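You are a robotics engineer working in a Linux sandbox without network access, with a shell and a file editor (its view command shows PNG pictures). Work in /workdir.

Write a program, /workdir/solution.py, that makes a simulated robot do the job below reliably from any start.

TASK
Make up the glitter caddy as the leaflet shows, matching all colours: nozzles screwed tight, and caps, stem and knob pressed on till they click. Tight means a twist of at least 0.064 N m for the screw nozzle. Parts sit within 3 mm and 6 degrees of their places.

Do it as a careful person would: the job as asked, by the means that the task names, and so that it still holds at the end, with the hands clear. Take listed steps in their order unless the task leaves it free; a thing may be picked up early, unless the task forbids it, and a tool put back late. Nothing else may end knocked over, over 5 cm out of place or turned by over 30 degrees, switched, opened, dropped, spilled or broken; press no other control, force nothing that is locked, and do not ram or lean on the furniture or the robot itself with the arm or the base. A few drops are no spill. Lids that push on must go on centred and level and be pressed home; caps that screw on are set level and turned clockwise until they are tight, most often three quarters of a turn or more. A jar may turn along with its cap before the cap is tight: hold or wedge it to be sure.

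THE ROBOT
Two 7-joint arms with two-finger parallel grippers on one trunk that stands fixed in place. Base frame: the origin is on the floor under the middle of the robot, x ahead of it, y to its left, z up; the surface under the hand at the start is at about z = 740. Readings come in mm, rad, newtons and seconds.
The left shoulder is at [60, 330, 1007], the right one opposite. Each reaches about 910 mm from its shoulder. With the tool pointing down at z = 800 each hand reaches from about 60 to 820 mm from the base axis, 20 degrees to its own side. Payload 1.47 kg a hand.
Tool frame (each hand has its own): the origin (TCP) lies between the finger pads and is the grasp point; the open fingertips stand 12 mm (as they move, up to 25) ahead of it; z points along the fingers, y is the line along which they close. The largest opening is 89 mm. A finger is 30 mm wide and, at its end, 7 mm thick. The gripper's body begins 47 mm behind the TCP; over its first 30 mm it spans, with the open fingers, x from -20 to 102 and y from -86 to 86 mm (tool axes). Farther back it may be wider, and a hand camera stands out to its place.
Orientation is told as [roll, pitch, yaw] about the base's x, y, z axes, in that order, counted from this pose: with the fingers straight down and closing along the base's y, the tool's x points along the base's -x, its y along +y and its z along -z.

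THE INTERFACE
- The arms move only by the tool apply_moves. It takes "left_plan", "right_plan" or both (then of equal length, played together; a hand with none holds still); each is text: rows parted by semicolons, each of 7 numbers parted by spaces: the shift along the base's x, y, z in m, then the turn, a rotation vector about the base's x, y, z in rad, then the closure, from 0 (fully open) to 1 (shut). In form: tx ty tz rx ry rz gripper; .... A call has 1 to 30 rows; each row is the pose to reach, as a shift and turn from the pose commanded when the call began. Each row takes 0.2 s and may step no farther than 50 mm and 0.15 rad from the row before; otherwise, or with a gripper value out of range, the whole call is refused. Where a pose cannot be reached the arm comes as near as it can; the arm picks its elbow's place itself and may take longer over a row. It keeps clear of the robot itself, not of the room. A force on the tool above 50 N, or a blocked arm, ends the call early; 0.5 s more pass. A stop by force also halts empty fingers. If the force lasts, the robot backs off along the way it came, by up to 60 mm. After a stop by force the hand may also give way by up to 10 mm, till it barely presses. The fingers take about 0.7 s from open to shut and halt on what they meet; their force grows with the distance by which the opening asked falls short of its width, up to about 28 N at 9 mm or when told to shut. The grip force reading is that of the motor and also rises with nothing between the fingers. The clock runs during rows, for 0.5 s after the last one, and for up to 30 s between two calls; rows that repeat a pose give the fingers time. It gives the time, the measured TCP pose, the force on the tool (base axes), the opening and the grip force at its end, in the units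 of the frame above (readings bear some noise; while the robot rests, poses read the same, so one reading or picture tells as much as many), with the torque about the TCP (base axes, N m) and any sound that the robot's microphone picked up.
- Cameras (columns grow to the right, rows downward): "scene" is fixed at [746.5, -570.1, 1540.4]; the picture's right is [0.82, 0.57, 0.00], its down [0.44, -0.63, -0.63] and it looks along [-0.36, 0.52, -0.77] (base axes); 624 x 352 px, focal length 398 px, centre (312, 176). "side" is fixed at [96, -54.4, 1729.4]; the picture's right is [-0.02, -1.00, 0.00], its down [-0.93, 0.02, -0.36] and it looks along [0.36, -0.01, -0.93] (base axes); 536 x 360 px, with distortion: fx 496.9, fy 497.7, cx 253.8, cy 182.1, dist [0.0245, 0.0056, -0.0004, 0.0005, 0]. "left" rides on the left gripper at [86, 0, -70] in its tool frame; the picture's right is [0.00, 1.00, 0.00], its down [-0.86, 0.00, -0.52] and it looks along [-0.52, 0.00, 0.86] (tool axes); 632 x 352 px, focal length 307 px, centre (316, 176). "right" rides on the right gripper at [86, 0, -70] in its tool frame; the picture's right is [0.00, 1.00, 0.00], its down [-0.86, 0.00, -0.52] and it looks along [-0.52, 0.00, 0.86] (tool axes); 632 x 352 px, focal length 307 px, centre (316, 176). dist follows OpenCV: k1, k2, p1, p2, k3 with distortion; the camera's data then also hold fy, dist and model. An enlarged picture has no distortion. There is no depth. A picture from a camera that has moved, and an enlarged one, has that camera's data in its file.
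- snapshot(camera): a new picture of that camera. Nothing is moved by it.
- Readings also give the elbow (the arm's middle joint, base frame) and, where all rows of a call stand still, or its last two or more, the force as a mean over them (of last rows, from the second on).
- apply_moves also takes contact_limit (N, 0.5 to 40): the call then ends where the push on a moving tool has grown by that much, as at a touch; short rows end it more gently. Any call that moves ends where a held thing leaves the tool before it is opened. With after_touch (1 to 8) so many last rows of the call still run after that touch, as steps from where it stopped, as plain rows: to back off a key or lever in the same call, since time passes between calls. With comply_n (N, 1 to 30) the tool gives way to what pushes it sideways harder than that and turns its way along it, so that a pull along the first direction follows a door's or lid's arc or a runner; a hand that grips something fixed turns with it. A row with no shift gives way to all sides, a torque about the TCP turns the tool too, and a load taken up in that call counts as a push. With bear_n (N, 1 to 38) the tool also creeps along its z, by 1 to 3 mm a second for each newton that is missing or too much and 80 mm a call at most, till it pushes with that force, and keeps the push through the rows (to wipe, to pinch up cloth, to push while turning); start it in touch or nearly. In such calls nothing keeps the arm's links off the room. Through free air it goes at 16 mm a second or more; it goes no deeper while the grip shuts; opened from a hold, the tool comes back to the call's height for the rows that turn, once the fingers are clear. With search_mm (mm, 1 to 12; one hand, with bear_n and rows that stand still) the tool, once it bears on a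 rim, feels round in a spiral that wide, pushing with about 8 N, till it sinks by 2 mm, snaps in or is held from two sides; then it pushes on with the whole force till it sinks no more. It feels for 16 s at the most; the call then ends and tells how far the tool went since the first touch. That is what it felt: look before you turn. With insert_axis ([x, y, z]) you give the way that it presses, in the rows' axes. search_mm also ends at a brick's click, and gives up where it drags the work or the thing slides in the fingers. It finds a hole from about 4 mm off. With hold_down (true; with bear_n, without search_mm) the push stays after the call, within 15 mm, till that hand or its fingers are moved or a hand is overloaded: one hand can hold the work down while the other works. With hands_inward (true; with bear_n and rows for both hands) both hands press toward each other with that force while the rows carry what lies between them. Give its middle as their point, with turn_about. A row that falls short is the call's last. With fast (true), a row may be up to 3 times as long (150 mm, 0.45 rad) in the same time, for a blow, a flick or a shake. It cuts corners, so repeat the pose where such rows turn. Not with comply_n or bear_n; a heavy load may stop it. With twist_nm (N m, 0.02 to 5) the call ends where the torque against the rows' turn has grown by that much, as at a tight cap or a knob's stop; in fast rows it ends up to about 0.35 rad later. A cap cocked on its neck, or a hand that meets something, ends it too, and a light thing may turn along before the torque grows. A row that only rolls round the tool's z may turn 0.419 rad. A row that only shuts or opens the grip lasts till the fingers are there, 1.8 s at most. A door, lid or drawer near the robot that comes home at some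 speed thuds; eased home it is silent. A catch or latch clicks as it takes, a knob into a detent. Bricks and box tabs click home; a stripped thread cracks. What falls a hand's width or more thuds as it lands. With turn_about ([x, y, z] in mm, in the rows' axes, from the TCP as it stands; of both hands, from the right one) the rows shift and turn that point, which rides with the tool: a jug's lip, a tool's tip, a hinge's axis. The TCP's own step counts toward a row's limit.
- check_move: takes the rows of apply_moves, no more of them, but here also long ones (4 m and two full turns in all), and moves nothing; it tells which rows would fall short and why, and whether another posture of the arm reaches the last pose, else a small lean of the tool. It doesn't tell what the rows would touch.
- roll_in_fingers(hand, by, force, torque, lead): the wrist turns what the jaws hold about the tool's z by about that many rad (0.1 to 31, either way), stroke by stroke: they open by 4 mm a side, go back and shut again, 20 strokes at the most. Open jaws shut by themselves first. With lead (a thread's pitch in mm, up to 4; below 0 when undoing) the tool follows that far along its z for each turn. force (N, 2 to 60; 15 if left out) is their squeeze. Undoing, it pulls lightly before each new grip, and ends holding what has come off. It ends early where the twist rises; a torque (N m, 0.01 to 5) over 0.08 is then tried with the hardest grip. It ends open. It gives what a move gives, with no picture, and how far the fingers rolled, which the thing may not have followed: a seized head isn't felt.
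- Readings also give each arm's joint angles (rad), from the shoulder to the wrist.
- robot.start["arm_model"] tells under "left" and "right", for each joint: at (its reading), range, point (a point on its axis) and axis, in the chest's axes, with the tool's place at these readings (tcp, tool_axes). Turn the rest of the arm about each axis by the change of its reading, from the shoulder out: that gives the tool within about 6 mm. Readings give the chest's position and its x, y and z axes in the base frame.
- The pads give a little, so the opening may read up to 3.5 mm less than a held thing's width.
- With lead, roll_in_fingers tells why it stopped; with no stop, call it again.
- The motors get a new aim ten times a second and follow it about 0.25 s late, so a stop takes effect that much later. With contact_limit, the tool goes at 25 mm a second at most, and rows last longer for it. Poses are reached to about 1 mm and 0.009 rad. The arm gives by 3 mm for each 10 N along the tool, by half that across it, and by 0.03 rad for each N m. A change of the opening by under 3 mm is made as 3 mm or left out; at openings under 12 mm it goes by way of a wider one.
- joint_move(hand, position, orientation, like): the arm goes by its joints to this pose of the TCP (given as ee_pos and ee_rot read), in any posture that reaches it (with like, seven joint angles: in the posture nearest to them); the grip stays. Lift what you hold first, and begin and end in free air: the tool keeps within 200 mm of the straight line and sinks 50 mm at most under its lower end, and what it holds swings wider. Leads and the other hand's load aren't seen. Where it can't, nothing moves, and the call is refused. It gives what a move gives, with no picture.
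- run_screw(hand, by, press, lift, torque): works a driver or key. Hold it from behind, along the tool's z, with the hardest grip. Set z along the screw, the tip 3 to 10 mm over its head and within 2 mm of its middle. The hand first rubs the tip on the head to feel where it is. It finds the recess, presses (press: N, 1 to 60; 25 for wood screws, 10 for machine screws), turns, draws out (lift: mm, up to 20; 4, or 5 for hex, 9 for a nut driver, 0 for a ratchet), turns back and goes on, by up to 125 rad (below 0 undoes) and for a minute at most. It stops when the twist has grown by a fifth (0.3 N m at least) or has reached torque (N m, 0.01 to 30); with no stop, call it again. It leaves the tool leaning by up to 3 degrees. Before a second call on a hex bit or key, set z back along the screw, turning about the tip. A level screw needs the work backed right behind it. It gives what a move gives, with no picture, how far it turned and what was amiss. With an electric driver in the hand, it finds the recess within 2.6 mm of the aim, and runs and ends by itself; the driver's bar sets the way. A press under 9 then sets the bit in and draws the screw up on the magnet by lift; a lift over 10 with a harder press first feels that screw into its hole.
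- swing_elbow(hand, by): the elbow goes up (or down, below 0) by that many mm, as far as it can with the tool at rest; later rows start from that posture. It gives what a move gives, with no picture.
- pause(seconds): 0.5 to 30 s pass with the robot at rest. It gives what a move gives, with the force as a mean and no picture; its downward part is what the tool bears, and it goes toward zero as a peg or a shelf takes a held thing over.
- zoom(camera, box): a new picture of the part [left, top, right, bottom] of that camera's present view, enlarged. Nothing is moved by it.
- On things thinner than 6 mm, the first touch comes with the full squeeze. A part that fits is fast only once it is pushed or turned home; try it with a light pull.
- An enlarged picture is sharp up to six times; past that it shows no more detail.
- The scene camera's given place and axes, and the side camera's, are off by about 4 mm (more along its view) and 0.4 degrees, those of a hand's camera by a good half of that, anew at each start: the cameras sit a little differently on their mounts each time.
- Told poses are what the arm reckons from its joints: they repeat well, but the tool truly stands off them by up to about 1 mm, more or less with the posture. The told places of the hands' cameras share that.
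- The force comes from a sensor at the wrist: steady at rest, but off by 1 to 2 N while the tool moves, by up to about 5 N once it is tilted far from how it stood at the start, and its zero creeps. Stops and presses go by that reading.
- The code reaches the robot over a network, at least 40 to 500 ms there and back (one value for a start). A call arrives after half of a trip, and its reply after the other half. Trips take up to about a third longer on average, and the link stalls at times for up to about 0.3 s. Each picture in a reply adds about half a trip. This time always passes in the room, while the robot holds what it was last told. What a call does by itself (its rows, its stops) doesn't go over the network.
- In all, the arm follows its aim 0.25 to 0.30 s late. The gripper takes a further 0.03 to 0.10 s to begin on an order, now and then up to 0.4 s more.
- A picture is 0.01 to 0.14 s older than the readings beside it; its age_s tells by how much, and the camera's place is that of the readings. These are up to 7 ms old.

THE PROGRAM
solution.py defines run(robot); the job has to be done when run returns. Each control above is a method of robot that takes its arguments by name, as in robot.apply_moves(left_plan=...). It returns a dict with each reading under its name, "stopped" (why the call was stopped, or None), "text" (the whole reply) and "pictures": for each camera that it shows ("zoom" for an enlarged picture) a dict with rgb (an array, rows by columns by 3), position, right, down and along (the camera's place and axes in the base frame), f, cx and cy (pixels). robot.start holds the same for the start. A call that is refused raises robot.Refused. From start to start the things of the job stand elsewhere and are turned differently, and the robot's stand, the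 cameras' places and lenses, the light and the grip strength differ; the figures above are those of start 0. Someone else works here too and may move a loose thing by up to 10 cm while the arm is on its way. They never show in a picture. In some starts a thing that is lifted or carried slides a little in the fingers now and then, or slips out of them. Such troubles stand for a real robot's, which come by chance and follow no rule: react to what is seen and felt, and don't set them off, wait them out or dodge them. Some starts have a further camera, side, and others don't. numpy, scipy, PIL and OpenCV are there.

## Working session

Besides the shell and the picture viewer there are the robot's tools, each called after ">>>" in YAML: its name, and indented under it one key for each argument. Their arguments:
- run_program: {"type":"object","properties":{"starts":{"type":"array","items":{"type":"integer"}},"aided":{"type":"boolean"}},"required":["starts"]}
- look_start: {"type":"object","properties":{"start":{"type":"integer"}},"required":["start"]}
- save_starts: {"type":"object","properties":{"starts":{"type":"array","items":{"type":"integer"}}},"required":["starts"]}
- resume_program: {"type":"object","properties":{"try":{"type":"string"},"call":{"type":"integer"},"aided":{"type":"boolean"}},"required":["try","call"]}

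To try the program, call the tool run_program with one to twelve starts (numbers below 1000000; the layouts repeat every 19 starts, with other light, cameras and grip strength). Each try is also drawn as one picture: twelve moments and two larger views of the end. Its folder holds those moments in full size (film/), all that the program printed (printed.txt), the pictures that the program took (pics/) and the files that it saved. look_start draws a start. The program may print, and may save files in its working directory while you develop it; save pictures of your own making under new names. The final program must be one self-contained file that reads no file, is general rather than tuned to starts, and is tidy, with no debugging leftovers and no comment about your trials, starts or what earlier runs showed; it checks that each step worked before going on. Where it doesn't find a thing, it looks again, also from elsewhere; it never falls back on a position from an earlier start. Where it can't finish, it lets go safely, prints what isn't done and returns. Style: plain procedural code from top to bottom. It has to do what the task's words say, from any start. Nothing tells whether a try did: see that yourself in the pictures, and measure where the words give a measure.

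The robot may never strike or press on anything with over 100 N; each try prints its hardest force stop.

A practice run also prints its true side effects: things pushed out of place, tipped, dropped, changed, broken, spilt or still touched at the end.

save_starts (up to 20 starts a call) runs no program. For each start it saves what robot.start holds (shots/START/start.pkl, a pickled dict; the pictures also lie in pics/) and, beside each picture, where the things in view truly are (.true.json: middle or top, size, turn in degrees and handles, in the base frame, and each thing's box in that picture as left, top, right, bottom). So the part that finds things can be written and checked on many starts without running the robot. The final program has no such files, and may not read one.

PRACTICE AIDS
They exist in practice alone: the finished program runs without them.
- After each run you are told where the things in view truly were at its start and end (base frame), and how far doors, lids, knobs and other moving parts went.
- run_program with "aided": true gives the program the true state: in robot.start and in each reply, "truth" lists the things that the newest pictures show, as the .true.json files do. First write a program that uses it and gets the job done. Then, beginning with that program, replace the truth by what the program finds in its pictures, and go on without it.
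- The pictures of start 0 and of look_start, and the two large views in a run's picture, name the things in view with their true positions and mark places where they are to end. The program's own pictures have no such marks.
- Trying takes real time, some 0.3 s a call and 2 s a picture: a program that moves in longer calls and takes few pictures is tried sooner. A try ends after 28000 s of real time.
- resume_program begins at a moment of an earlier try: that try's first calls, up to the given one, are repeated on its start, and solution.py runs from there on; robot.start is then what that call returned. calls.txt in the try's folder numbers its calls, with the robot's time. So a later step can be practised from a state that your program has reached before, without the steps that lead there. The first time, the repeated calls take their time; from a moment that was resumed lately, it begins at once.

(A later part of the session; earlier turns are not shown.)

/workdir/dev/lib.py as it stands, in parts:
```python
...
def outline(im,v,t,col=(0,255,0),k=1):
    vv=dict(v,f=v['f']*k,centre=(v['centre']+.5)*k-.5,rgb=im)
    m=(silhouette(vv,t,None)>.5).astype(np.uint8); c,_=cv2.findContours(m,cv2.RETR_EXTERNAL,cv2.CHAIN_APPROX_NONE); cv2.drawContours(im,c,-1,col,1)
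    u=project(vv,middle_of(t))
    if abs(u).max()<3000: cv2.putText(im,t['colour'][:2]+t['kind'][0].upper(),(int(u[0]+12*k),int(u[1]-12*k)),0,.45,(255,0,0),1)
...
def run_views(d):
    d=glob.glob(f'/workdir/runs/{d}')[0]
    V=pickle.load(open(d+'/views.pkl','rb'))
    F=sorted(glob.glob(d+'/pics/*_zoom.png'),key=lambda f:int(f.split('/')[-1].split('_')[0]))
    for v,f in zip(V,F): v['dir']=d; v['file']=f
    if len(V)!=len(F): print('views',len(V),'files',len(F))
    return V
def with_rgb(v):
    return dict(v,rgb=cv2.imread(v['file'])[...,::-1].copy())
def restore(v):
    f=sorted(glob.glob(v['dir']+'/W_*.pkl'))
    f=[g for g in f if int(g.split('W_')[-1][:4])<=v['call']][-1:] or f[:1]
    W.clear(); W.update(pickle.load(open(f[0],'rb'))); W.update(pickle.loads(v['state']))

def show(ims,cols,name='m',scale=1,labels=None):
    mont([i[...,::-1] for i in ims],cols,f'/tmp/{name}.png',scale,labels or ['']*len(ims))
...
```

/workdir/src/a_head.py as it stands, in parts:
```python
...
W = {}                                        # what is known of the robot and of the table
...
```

```bash
cd /workdir && grep -n "things <" runs/031_start71/trace.txt | head -3 | cut -c1-1300; sed -n '/fit bottle red/,/pick_up right <red bottle .504/p' runs/031_start71/trace.txt | cut -c1-170; cat dev/t17.py
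```

```text
6:   97.6 #58     things <red bottle [590.1 -29.4 760.7] az0 el17> <yellow bottle [589.2  72.2 760.7] az0 el17> <purple bottle [477.5 214.7 777.5] az0 el90> <pink knob [ 260.  -183.6  756. ] az0 el90> <green bottle [ 540.6 -281.7  777.5] az0 el90> <blue bottle [ 521.2 -160.1  777.5] az0 el90> <white bottle [ 370.4 -290.5  777.5] az0 el90> <yellow nozzle [ 317.  -325.8  755.8] az-120 el0> <purple nozzle [ 257.2 -242.6  755.8] az75 el0> <green nozzle [ 293.2 -122.6  755.8] az45 el0> <blue nozzle [ 486.3 -249.8  755.8] az30 el0> <white nozzle [278.5  85.6 755.8] az-75 el0> <red nozzle [346.7 296.4 749.8] az30 el0> <purple cap [ 338.  -401.1  747.5] az45 el0> <red cap [ 537.5 -362.3  753.2] az135 el-28> <blue cap [401.6 203.1 753.5] az165 el0> <yellow cap [418.4 267.3 753.5] az150 el0> <green cap [ 265.8 -280.5  753.5] az60 el0> <white cap [302.5 -64.1 753.5] az-90 el0> <wood stem [296.   -8.  810.5] az0 el90>
65:  425.2 #223     things <blue bottle [ 490.8 -233.5  758.6] az60 el0> <purple bottle [ 265.7 -230.3  758.6] az60 el0> <white bottle [ 368.8 -289.7  777.5] az0 el90> <red bottle [477.1 214.7 777.5] az0 el90> <yellow nozzle [ 318.4 -325.8  755.8] az-120 el0> <green nozzle [ 294.5 -124.6  755.8] az45 el0> <red nozzle [346.9 295.8 749.8] az45 el0> <purple nozzle [ 336.7 -402.2  755.5] az0 el90> <blue nozzle [403.9 204.6 761.5] az0 el90> <white nozzle [306.  -63.2 761.5] az0 el90> <red cap [ 540.1 -360.9  753.5] az135 el0> <green cap [ 267.9 -281.5  753.5] az60 el0> <yellow cap [419.8 267.6 753.2] az150 el-28> <blue cap [ 531.3 -163.5  753.5] az0 el0> <wood stem [298.   -8.  810.5] az0 el90>
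96:  602.6 #324     things <blue bottle [ 521.  -160.1  777.5] az0 el90> <pink knob [ 260.5 -183.6  756. ] az0 el90> <yellow nozzle [ 318.3 -327.1  755.8] az-120 el0> <purple nozzle [ 257.9 -245.4  755.8] az75 el0> <blue nozzle [ 488.5 -250.5  755.8] az30 el0> <white nozzle [280.5  85.8 755.8] az-75 el0> <green nozzle [ 292.9 -125.6  755.8] az45 el0> <red nozzle [346.8 297.8 747.6] az45 el-25> <red cap [ 540.2 -361.7  753.5] az135 el0> <purple cap [ 338.7 -402.   747.5] az45 el0> <green cap [ 268.2 -283.2  753.5] az60 el0> <yellow cap [420.6 269.6 753.5] az150 el0> <blue cap [403.9 206.  753.5] az165 el0> <white cap [305.8 -63.8 753.5] az-90 el0> <wood stem [298.   -8.  810.5] az0 el90>
  290.0 #146  fit bottle red
  301.0 #153   = inspect <red bottle [589.8 -31.  759.9] az-1 el15> [('bottle', [590.0, -30.0, 762.0], 78.0, 71)]
  301.0 #153   pick_up right <red bottle [589.8 -31.  759.9] az-1 el15> [581.  -30.8 775.1] R(179,0,0)
  312.4 #157    = still_there True 
  318.7 #160      . r conta=3.00 [580.9 -31.4 775.5] F [ 0.1 -0.1 -0.6] Tz0.000 w 36.0  
  319.9 #161      . r  [581.3 -31.3 775.9] F [ 0.7  0.2 -0.2] Tz0.010 w 24.8  
  321.4 #162   put_down right
  332.3 #166      . r conta=2 [500.8 102.2 776.5] F [ 0.4  0.4 -0.3] Tz0.024 w 24.8 STOP stopped in row 12 (right hand): the force on the tool changed by as much as was a
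  333.6 #167      . r  [500.8 102.2 776.4] F [ 0.2  0.3 -0.5] Tz0.017 w 36.0  
  348.8 #177   = inspect <red bottle [504.   99.5 758.6] az-60 el0> [('bottle', [504.0, 99.0, 758.0], 30.0, 90)]
  348.8 #177   check_caddy right
  361.1 #182     caddy [441.6 -52.6 331.1] [('caddy', [442.0, -51.0, 762.0], -89.0, 0)]
  361.1 #182   pick_up right <red bottle [504.   99.5 758.6] az-60 el0> [515.6  79.2 774.1] R(120,55,0)
exec(open('/workdir/dev/lib.py').read())
import time
for s in [int(a) for a in sys.argv[1:]]:
    D=prepared(s) if s<38 else close(s); V=[v for v in D['log'] if v['name']=='tile']
    wanted=[dict(kind=k,colour=c) for k in ('bottle','nozzle','cap') for c in COLOURS]+[dict(kind='knob',colour='pink')]
    W['mat']=find_mat(V)[0]; W['board']=find_board(V)
    t=time.time(); F=sum((make_out(V,[w for w in wanted if w['kind'] in ks]) for ks in (('bottle','knob'),('nozzle',),('cap',))),[]); dt=time.time()-t
    T={tuple(x['centre']):x for v in V for x in v['truth'] or []}; msg=[]; errs=[]
    for x in T.values():
        k=KIND.get(x['name'])
        if not k: continue
        d,i=min([(norm(middle_of(f)-x['centre']),i) for i,f in enumerate(F) if f['kind']==k]); tilt=angle_between(F[i]['axis'],UP); errs.append(d)
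        if d>6 or abs(tilt-x['tilt'])>35: msg.append(f"{k} {x['centre']} t{x['tilt']} -> {F[i]['colour']} d{d:.1f} t{tilt:.0f}")
    print(s,len(F),'%.0fs'%dt,sorted('%.2f %s'%(f['share'],name_of(f)) for f in F)[:2],'minx %.0f'%min(middle_of(f)[0]-W['mat'][0] for f in F),[name_of(w) for w in wanted if name_of(w) not in map(name_of,F)],*msg,sep=' | ',flush=True)
    ims=[]
    for v in V:
        im=v['rgb'][...,::-1].copy(); [outline(im,v,f) for f in F]; ims.append(im)
    mont(ims,3,f'v/det{s}.png')
```

```bash
cd /workdir/dev && cat > t28.py <<'EOF'
from lib import *
V=run_views(sys.argv[1]); a,b=int(sys.argv[2]),int(sys.argv[3]); ctx=sys.argv[4] if len(sys.argv)>4 else ''
V=[with_rgb(v) for v in V if a<=v['call']<=b and (not ctx or v['ctx'][-1] in ctx)]
show([v['rgb'] for v in V],3,scale=float(sys.argv[5]) if len(sys.argv)>5 else .7,labels=['%d %s %s'%(v['call'],v['hand'][0],v['ctx'][-1]) for v in V])
EOF
python t28.py 031_start71 197 232 survey,inspect
```

```text
(no output)
```

View /tmp/m.png

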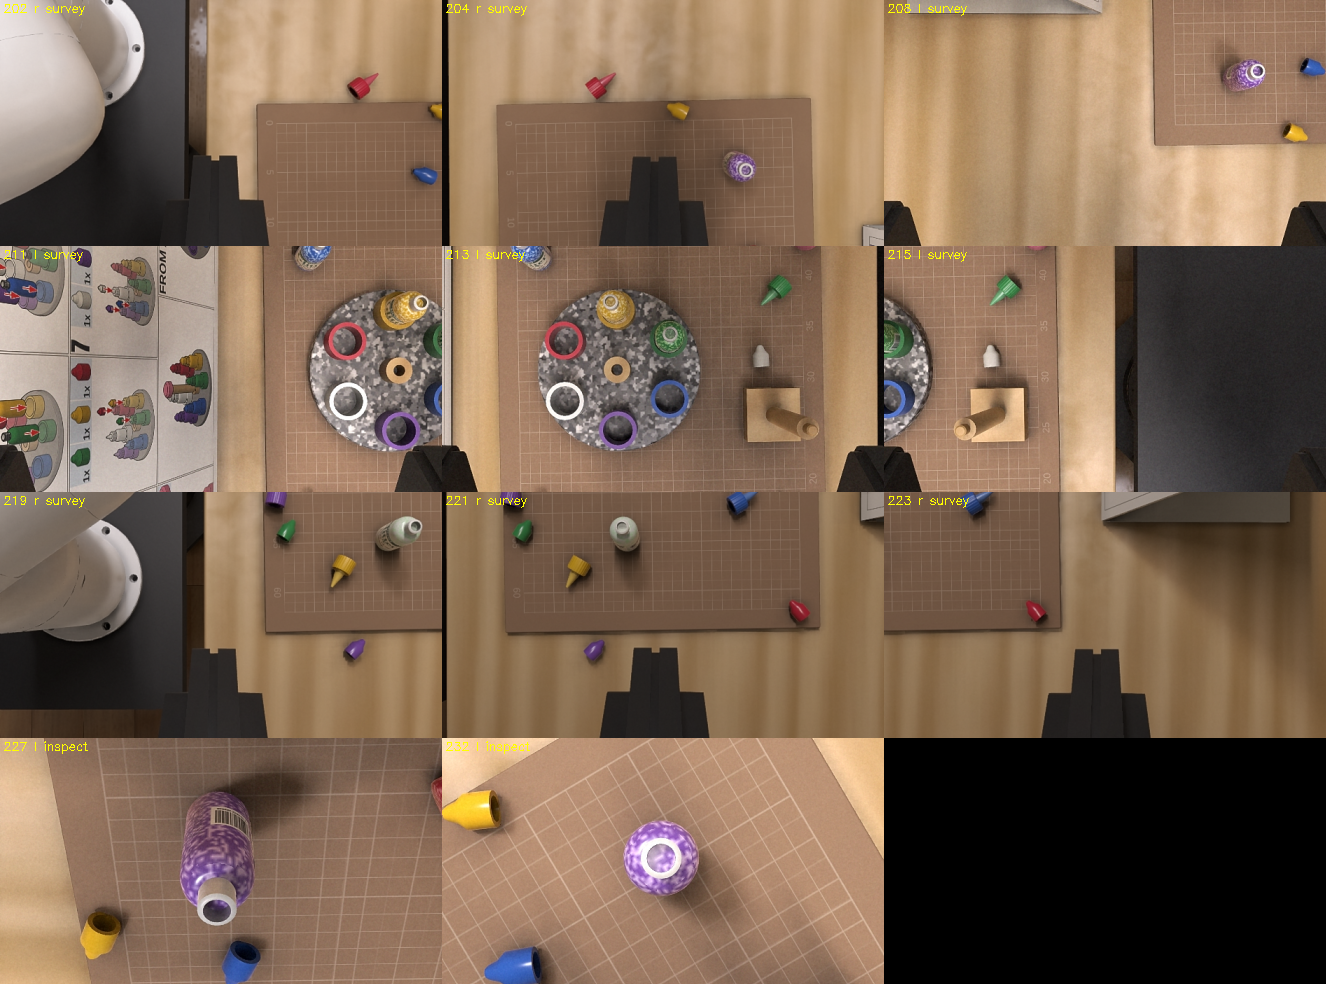

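```bash
cd /workdir && for s in 64 65 69 73; do grep -E "= inspect|pick_up|!!|put_down|set_on" runs/031_start$s/trace.txt | grep -E -B2 "in the way|missed|come along|not on its|met nothing" | grep -v "^--" | sed "s/^/$s /" | cut -c1-175; done | head -120
```

```text
64  2341.2 #1288  = inspect <white cap [247.5 228.1 753.5] az-76 el0> []
64  2341.2 #1288  pick_up left <white cap [247.5 228.1 753.5] az-76 el0> [251.1 233.5 776.1] R(104,-0,-12)
64  2355.3 #1295   !! pick_up something is in the way of the white cap
65   927.9 #548   = inspect <red nozzle [ 574.1 -263.3  761.5] az0 el90> [('cap', [576.0, -264.0, 753.0], 50.0, 90)]
65   933.8 #552   pick_up right <red nozzle [ 574.1 -263.3  761.5] az0 el90> [ 574.1 -263.3  772.6] R(90,0,0)
65   948.1 #562    !! pick_up the fingers missed the red nozzle
65   952.4 #567   = inspect <red nozzle [ 573.3 -261.6  761.5] az0 el90> [('cap', [574.0, -264.0, 753.0], -1.0, 90)]
65   956.8 #571   pick_up right <red nozzle [ 573.3 -261.6  761.5] az0 el90> [ 573.3 -261.6  772.6] R(75,0,0)
65   971.5 #581    !! pick_up the fingers missed the red nozzle
65   983.8 #592   pick_up right <red nozzle [ 572.3 -262.1  761.5] az0 el90> [ 572.3 -262.1  772.6] R(0,0,0)
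65   997.1 #601   set_on right
65  1044.2 #627     !! feel_top the red nozzle is not on its place
65  2450.6 #1427  = inspect <yellow cap [481.2 183.8 753.5] az132 el0> [('cap', [481.0, 184.0, 753.0], 42.0, 90)]
65  2450.6 #1427  pick_up left <yellow cap [481.2 183.8 753.5] az132 el0> [487.7 183.8 776.1] R(-48,-0,12)
65  2465.3 #1437   !! pick_up the fingers missed the yellow cap
65  2738.7 #1625  = inspect <white cap [337.  142.1 753.5] az-161 el0> []
65  2738.7 #1625  pick_up left <white cap [337.  142.1 753.5] az-161 el0> [342.8 144.1 775.1] R(19,-12,-0)
65  2750.3 #1632   !! pick_up something is in the way of the white cap
65  2763.5 #1642  = inspect <white cap [337.4 142.4 753.5] az-161 el0> []
65  2772.3 #1647  pick_up right <white cap [337.4 142.4 753.5] az-161 el0> [330.6 140.  774.4] R(19,54,-0)
65  2782.7 #1654   !! pick_up something is in the way of the white cap
65  2798.6 #1665  = inspect <white cap [337.4 142.2 753.5] az-160 el0> []
65  2806.8 #1670  pick_up right <white cap [337.4 142.2 753.5] az-160 el0> [330.7 139.7 774.4] R(20,54,-0)
65  2815.8 #1677   !! pick_up something is in the way of the white cap
65  2831.8 #1688  = inspect <white cap [337.2 142.2 753.5] az-161 el0> []
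65  2840.1 #1693  pick_up right <white cap [337.2 142.2 753.5] az-161 el0> [330.4 139.8 774.4] R(19,54,-0)
65  2847.2 #1698   !! pick_up something is in the way of the white cap
65  2862.8 #1709  = inspect <white cap [337.2 142.2 753.5] az-160 el0> []
65  2870.9 #1714  pick_up right <white cap [337.2 142.2 753.5] az-160 el0> [330.5 139.7 774.4] R(20,54,-0)
65  2880.0 #1721   !! pick_up something is in the way of the white cap
65  2895.6 #1732  = inspect <white cap [337.2 142.6 753.5] az-161 el0> []
65  2903.8 #1737  pick_up right <white cap [337.2 142.6 753.5] az-161 el0> [330.4 140.2 774.4] R(19,54,-0)
65  2912.7 #1744   !! pick_up something is in the way of the white cap
65  2928.6 #1755  = inspect <white cap [337.2 142.6 753.5] az-161 el0> []
65  2936.9 #1760  pick_up right <white cap [337.2 142.6 753.5] az-161 el0> [330.4 140.2 774.4] R(19,54,-0)
65  2945.8 #1767   !! pick_up something is in the way of the white cap
65  2961.5 #1778  = inspect <white cap [337.2 142.2 753.6] az-161 el-1> []
65  2969.7 #1783  pick_up right <white cap [337.2 142.2 753.5] az-161 el0> [330.4 139.8 774.4] R(19,54,-0)
65  2976.7 #1788   !! pick_up something is in the way of the white cap
65  3197.2 #1938  = inspect <wood stem [347.7  98.2 810.5] az0 el90> []
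65  3199.3 #1940  pick_up right <wood stem [347.7  98.2 810.5] az0 el90> [347.7  98.2 854.1] R(0,0,0)
65  3208.0 #1947   !! pick_up something is in the way of the wood stem
65  3215.4 #1954  pick_up right <wood stem [346.9  98.8 810.5] az0 el90> [346.9  98.8 854.1] R(60,0,0)
65  3228.5 #1963  set_on right
65  3394.9 #2101    !! feel_top the wood stem is not on its place
65  3436.4 #2134  = inspect <wood stem [344.1  94.6 810.5] az0 el90> []
65  3438.4 #2136  pick_up right <wood stem [344.1  94.6 810.5] az0 el90> [344.1  94.6 854.1] R(15,0,0)
65  3452.3 #2146   !! pick_up the fingers missed the wood stem
65  3458.1 #2151  = inspect <wood stem [344.4  94.2 810.5] az0 el90> []
65  3460.1 #2153  pick_up right <wood stem [344.4  94.2 810.5] az0 el90> [344.4  94.2 854.1] R(-45,0,0)
65  3473.7 #2163   !! pick_up the fingers missed the wood stem
65  3479.2 #2168  = inspect <wood stem [344.4  94.2 810.5] az0 el90> []
65  3481.3 #2170  pick_up right <wood stem [344.4  94.2 810.5] az0 el90> [344.4  94.2 854.1] R(0,0,0)
65  3495.2 #2180   !! pick_up the fingers missed the wood stem
65  3500.5 #2185  = inspect <wood stem [344.4  94.1 810.5] az0 el90> []
65  3502.5 #2187  pick_up right <wood stem [344.4  94.1 810.5] az0 el90> [344.4  94.1 854.1] R(45,0,0)
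65  3516.5 #2197   !! pick_up the fingers missed the wood stem
65  3523.5 #2203  = inspect <wood stem [344.4  94.6 810.5] az0 el90> []
65  3525.5 #2205  pick_up right <wood stem [344.4  94.6 810.5] az0 el90> [344.4  94.6 854.1] R(90,0,0)
65  3540.7 #2215   !! pick_up the fingers missed the wood stem
65  3546.6 #2221  = inspect <wood stem [343.4  94.6 810.5] az0 el90> []
65  3548.6 #2223  pick_up right <wood stem [343.4  94.6 810.5] az0 el90> [343.4  94.6 854.1] R(120,0,0)
65  3562.6 #2233   !! pick_up the fingers missed the wood stem
69   600.0 #354   = inspect <green nozzle [227.8 -27.  749.7] az-37 el-1> [('cap', [224.0, -25.0, 747.0], -38.0, 90)]
69   600.0 #354   pick_up left <green nozzle [227.8 -27.  749.7] az-37 el-1> [221.9 -22.5 772.6] R(-37,0,0)
69   615.3 #364    !! pick_up the fingers missed the green nozzle
69   628.1 #373   = inspect <green nozzle [226.7 -11.2 749.8] az92 el0> [('cap', [229.0, -19.0, 747.0], 51.0, 90)]
69   628.1 #373   pick_up left <green nozzle [226.7 -11.2 749.8] az92 el0> [226.9 -18.7 772.6] R(-88,0,0)
69   642.3 #382    !! pick_up the fingers missed the green nozzle
69   653.1 #391   = inspect <green nozzle [228.  -29.5 749.8] az-89 el0> [('cap', [227.0, -25.0, 747.0], 1.0, 90)]
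69   653.1 #391   pick_up right <green nozzle [228.  -29.5 749.8] az-89 el0> [228.  -22.  772.6] R(91,0,0)
69   673.1 #403    !! pick_up the fingers missed the green nozzle
69   685.3 #413   = inspect <green nozzle [231.1 -26.9 749.5] az-92 el-5> [('cap', [231.0, -22.0, 747.0], -2.0, 90)]
69   685.3 #413   pick_up left <green nozzle [231.1 -26.9 749.8] az-92 el0> [231.4 -19.4 772.6] R(268,0,0)
69   704.5 #425    !! pick_up the fingers missed the green nozzle
69   725.5 #439   pick_up left <green nozzle [231.7 -20.4 755.5] az0 el90> [229.8 -21.5 769.6] R(210,-15,-0)
69   740.7 #448   set_on left
69   776.3 #469     !! feel_top the green nozzle is not on its place
69   876.5 #533   pick_up left <green nozzle [450.  216.4 755.8] az59 el0> [451.5 219.  774.8] R(239,52,-0)
69   889.8 #543   set_on left
69   933.4 #571     !! feel_top the green nozzle is not on its place
73  2593.8 #1405  = inspect <yellow cap [255.1 273.5 753.6] az-118 el-0> [('cap', [255.0, 274.0, 753.0], -27.0, 90)]
73  2593.8 #1405  pick_up left <yellow cap [255.1 273.5 753.6] az-118 el-0> [261.3 275.1 776.1] R(242,0,12)
73  2607.4 #1414   !! pick_up the yellow cap did not come along
73  3069.9 #1704  = inspect <blue cap [294.1 335.9 753.5] az80 el0> [('cap', [294.0, 337.0, 753.0], -9.0, 90)]
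73  3069.9 #1704  pick_up left <blue cap [294.1 335.9 753.5] az80 el0> [298.1 330.8 776.1] R(260,0,12)
73  3084.5 #1714   !! pick_up the fingers missed the blue cap
73  3207.9 #1790  = inspect <wood stem [298.3 121.8 810.5] az0 el90> []
73  3210.3 #1792  pick_up left <wood stem [298.3 121.8 810.5] az0 el90> [298.3 121.8 854.1] R(240,0,0)
73  3220.6 #1799   !! pick_up something is in the way of the wood stem
73  3225.5 #1804  = inspect <wood stem [298.8 120.6 810.5] az0 el90> []
73  3228.0 #1806  pick_up left <wood stem [298.8 120.6 810.5] az0 el90> [298.8 120.6 854.1] R(210,0,0)
73  3236.2 #1811   !! pick_up something is in the way of the wood stem
```

```bash
cd /workdir && for s in 64 65 71 73; do grep -E -B2 "!! pick_up (some|the fingers missed the .* cap|.*come along)" runs/031_start$s/trace.txt | grep -v "^--" | grep -v still_there | sed "s/^/$s /" | cut -c1-125; done | head -70; grep "things <" runs/031_start65/trace.txt | head -2 | cut -c1-1200;  grep "things <" runs/031_start69/trace.txt | head -2 | cut -c1-1200
```

```text
64  2355.3 #1295     . l conta=3.00 [250.5 233.2 792.6] F [-0.2 -0.5  0.3] Tz0.020 w 24.8 STOP stopped in row 5 (left hand): 
64  2355.3 #1295   !! pick_up something is in the way of the white cap
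65  2463.2 #1435     . l  [493.7 184.1 781.1] F [-1.5 -0.2  0.1] Tz-0.019 w 0.0 STOP stopped in row 1 (left hand): the force 
65  2464.2 #1436     . l  [494.1 184.1 782. ] F [-0.8  0.   1.5] Tz-0.037 w 10.9  
65  2465.3 #1437   !! pick_up the fingers missed the yellow cap
65  2750.3 #1632     . l conta=3.00 [342.5 143.9 785.7] F [-1.8 -0.1  1.8] Tz-0.010 w 24.8 STOP stopped in row 7 (left hand):
65  2750.3 #1632   !! pick_up something is in the way of the white cap
65  2782.7 #1654     . r conta=3.00 [330.7 141.6 780. ] F [-1.  -2.   1.8] Tz0.036 w 24.8 STOP stopped in row 9 (right hand):
65  2782.7 #1654   !! pick_up something is in the way of the white cap
65  2815.8 #1677     . r conta=3.00 [330.6 140.6 780. ] F [-1.1 -1.4  2.6] Tz0.011 w 24.8 STOP stopped in row 9 (right hand):
65  2815.8 #1677   !! pick_up something is in the way of the white cap
65  2847.2 #1698     . r conta=3.00 [330.5 140.3 780.2] F [-1.3 -1.8  1.6] Tz0.032 w 24.8 STOP stopped in row 9 (right hand):
65  2847.2 #1698   !! pick_up something is in the way of the white cap
65  2880.0 #1721     . r conta=3.00 [330.5 140.9 780. ] F [-1.6 -1.8  2. ] Tz0.026 w 24.8 STOP stopped in row 9 (right hand):
65  2880.0 #1721   !! pick_up something is in the way of the white cap
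65  2912.7 #1744     . r conta=3.00 [330.2 140.3 779.9] F [-1.2 -1.6  1.7] Tz0.037 w 24.8 STOP stopped in row 9 (right hand):
65  2912.7 #1744   !! pick_up something is in the way of the white cap
65  2945.8 #1767     . r conta=3.00 [330.2 140.1 780.1] F [-1.3 -1.7  1.9] Tz0.034 w 24.8 STOP stopped in row 9 (right hand):
65  2945.8 #1767   !! pick_up something is in the way of the white cap
65  2976.7 #1788     . r conta=3.00 [330.7 140.4 779.9] F [-1.  -1.5  1.8] Tz0.037 w 24.8 STOP stopped in row 9 (right hand):
65  2976.7 #1788   !! pick_up something is in the way of the white cap
65  3208.0 #1947     . r conta=3.00 [348.1  99.  882.9] F [-1.2 -2.   1.6] Tz0.009 w 26.9 STOP stopped in row 9 (right hand):
65  3208.0 #1947   !! pick_up something is in the way of the wood stem
71   922.7 #497      . l conta=3.00 [499.2  67.3 786.3] F [-0.5 -1.  -0.8] Tz-0.004 w 29.4 STOP stopped in row 9 (left hand):
71   922.7 #497    !! pick_up something is in the way of the green nozzle
71   979.0 #530      . l conta=3.00 [514.9 127.6 799.4] F [-0.1 -0.3  2.6] Tz-0.033 w 30.1 STOP stopped in row 7 (left hand):
71   979.0 #530    !! pick_up something is in the way of the green nozzle
71  1010.6 #548      . l conta=3.00 [513.1 121.8 795.1] F [ 0.  -0.6 -0.1] Tz0.007 w 30.1 STOP stopped in row 9 (left hand): 
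71  1010.6 #548    !! pick_up something is in the way of the green nozzle
71  2063.1 #1085     . l conta=3.00 [528.9 127.6 785.2] F [0.5 0.2 1.2] Tz-0.049 w 30.4 STOP stopped in row 10 (left hand): t
71  2063.1 #1085   !! pick_up something is in the way of the red nozzle
71  2081.6 #1097     . l conta=3.00 [518.5 130.1 795.2] F [-0.5 -2.   2.1] Tz-0.058 w 30.4 STOP stopped in row 7 (left hand):
71  2081.6 #1097   !! pick_up something is in the way of the red nozzle
71  2109.3 #1114     . l conta=3.00 [522.4 129.2 789.1] F [ 0.  -1.3  1.4] Tz-0.049 w 30.4 STOP stopped in row 10 (left hand)
71  2109.3 #1114   !! pick_up something is in the way of the red nozzle
71  2896.3 #1499     . r conta=3.00 [458.1 215.8 776.7] F [-0.1  0.7  0.1] Tz0.007 w 24.8 STOP stopped in row 9 (right hand):
71  2896.3 #1499   !! pick_up something is in the way of the yellow cap
71  3011.7 #1567     . l conta=3.00 [305.4 -60.4 788.2] F [-0.2 -0.6  0. ] Tz-0.020 w 24.5 STOP stopped in row 6 (left hand):
71  3011.7 #1567   !! pick_up something is in the way of the white cap
71  3041.9 #1585     . l conta=3.00 [306.3 -59.  788.2] F [-0.5 -0.6 -0.3] Tz-0.020 w 24.5 STOP stopped in row 6 (left hand):
71  3041.9 #1585   !! pick_up something is in the way of the white cap
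71  3067.2 #1602     . l  [313.4 -62.  783.8] F [ 0.2 -0.4 10.1] Tz-0.030 w 0.0  
71  3068.9 #1603     . l  [313.8 -61.9 784.7] F [0.7 0.  1.4] Tz-0.021 w 10.8  
71  3070.4 #1604   !! pick_up the fingers missed the white cap
71  3091.7 #1618     . l conta=3.00 [307.6 -60.3 778.5] F [-0.5 -0.6  0.1] Tz-0.031 w 24.8 STOP stopped in row 9 (left hand):
71  3091.7 #1618   !! pick_up something is in the way of the white cap
73  2606.3 #1413     . l  [262.4 274.6 778.3] F [ 1.1 -0.1  2.4] Tz0.008 w 12.9  
73  2607.4 #1414     . l  [261.  275.  795.1] F [ 1.  -0.3 -2.2] Tz-0.002 w 0.0 STOP stopped in row 3 (left hand): the held t
73  2607.4 #1414   !! pick_up the yellow cap did not come along
73  3082.0 #1712     . l  [305.8 331.  782.1] F [ 1.  -0.1 -0.7] Tz0.004 w 0.0 STOP stopped in row 1 (left hand): the force o
73  3083.2 #1713     . l  [305.8 330.5 782.6] F [ 0.9 -0.7  0.6] Tz-0.011 w 10.9  
73  3084.5 #1714   !! pick_up the fingers missed the blue cap
73  3220.6 #1799     . l conta=3.00 [298.2 121.7 883.8] F [ 1.2 -1.  -2.1] Tz0.011 w 26.7 STOP stopped in row 9 (left hand): 
73  3220.6 #1799   !! pick_up something is in the way of the wood stem
73  3236.2 #1811     . l conta=3.00 [298.3 121.3 883.4] F [ 1.4 -0.9 -1.7] Tz0.009 w 26.7 STOP stopped in row 9 (left hand): 
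73  3236.2 #1811   !! pick_up something is in the way of the wood stem
   79.8 #57     things <blue bottle [637.5 151.1 760.7] az0 el17> <green bottle [ 423.6 -322.3  760.7] az-90 el17> <purple bottle [547.1 322.6 777.5] az0 el90> <pink knob [ 274.5 -274.   750. ] az0 el90> <red bottle [606.2 290.6 777.5] az0 el90> <white bottle [ 388.7 -210.2  777.5] az0 el90> <yellow bottle [573.4 219.9 777.5] az0 el90> <yellow nozzle [ 492.6 -253.6  753.6] az105 el-25> <red nozzle [368.9 215.7 755.8] az-30 el0> <blue nozzle [ 507.6 -172.9  755.8] az-15 el0> <purple nozzle [ 633.1 -256.3  749.8] az-105 el0> <green nozzle [314.9 278.4 755.8] az45 el0> <white nozzle [258.3 218.5 747.6] az90 el-25> <red cap [ 576.9 -264.7  753.2] az-45 el-28> <yellow cap [479.5 183.9 753.5] az135 el0> <purple cap [ 570.8 -196.9  753.2] az165 el-28> <green cap [352.6 -47.1 753.5] az90 el0> <blue cap [348.7 392.6 747.2] az45 el-28> <white cap [337.  141.1 753.5] az-165 el0> <wood stem [344.   94.  810.5] az0 el90>
  317.4 #204     things <blue bottle [636.6 150.5 760.7] az0 el17> <pink knob [ 274.6 -273.9  750. ] az0 el90> <purple bottle [546.9 322.3 777.5] az0 el90> <white bottle [445.4 -84.5 766.7] az150 el17> <green nozzle [315.2 278.  755.8] az45 el0> <yellow nozzle [ 491.5 -253.6  755.8] az105 el0> <blue nozzle [ 506.  -172.8  755.8] az-15 el0> <purple nozzle [ 633.4 -255.3  747.6] az-90 el-25> <red nozzle [ 574.9 -262.   761.5] az0 el90> <green cap [353.2 -47.4 753.5] az90 el0> <purple cap [ 570.8 -196.7  753.5] az165 el0> <blue cap [348.9 392.8 747.2] az45 el-28> <wood stem [344.   92.  810.5] az0 el90>
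   84.3 #58     things <purple bottle [605.9 265.  752.6] az0 el0> <blue bottle [602.6 191.8 752.6] az0 el0> <red bottle [ 590.5 -204.1  757.6] az0 el0> <pink knob [ 268.7 -207.   756. ] az0 el90> <green bottle [ 457.4 -306.3  777.5] az0 el90> <yellow bottle [ 540.3 -134.8  777.5] az0 el90> <white bottle [ 374.9 -274.3  777.5] az0 el90> <yellow nozzle [ 364.7 -358.2  747.6] az-90 el-25> <blue nozzle [ 330.4 -380.9  749.8] az15 el0> <purple nozzle [ 381.9 -119.3  753.6] az15 el-25> <green nozzle [296.3 215.6 755.8] az150 el0> <white nozzle [443.5 314.6 755.8] az105 el0> <red nozzle [260.8 261.5 755.8] az-105 el0> <purple cap [ 512.6 -350.8  747.5] az75 el0> <yellow cap [313.3 -64.9 753.5] az-75 el0> <red cap [ 315.8 -272.9  753.5] az-150 el0> <blue cap [219.6 121.1 747.5] az-45 el0> <green cap [223.2 -23.9 747.5] az-45 el0> <white cap [492.6 348.7 747.5] az150 el0> <wood stem [294.   36.  810.5] az0 el90>
  487.2 #294     things <blue bottle [657.7 193.8 752.6] az-15 el0> <yellow nozzle [ 364.9 -358.3  747.6] az-75 el-25> <purple nozzle [ 382.8 -120.1  753.6] az0 el-25> <white nozzle [443.2 313.9 755.8] az105 el0> <blue nozzle [ 331.1 -380.4  749.8] az15 el0> <red nozzle [259.9 260.2 753.6] az-105 el-25> <green nozzle [222.1 -22.8 755.5] az0 el90> <red cap [ 315.5 -273.2  753.5] az-150 el0> <purple cap [ 512.2 -350.4  747.2] az75 el-28> <blue cap [219.8 121.3 747.5] az-45 el0> <yellow cap [313.8 -65.6 753.2] az-60 el-28> <white cap [492.4 348.2 747.5] az150 el0> <wood stem [296.   32.  810.5] az0 el90>
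```

```bash
cd /workdir/dev && cat > t29.py <<'EOF'
from lib import *
# args: run call,call ... ; draws all known things
ims=[];lab=[]
for a in sys.argv[1:]:
    r,cs=a.split(':'); V=run_views('*'+r if r.startswith('_') else r if '_' in r else '031_start'+r)
    for c in cs.split(','):
        v=[v for v in V if v['call']<=int(c)][-1]; restore(v); v=with_rgb(v); im=v['rgb'].copy()
        for t in W['things']: outline(im,v,t)
        ims.append(im); lab.append('%s #%d %s'%(r,v['call'],v['ctx'][-1]))
show(ims,3,scale=.7,labels=lab)
EOF
python t29.py 64:1288,1295 65:1625,1632,1654,1938,1947,1437 73:1790,1799,1414,1714
```

```text
(no output)
```

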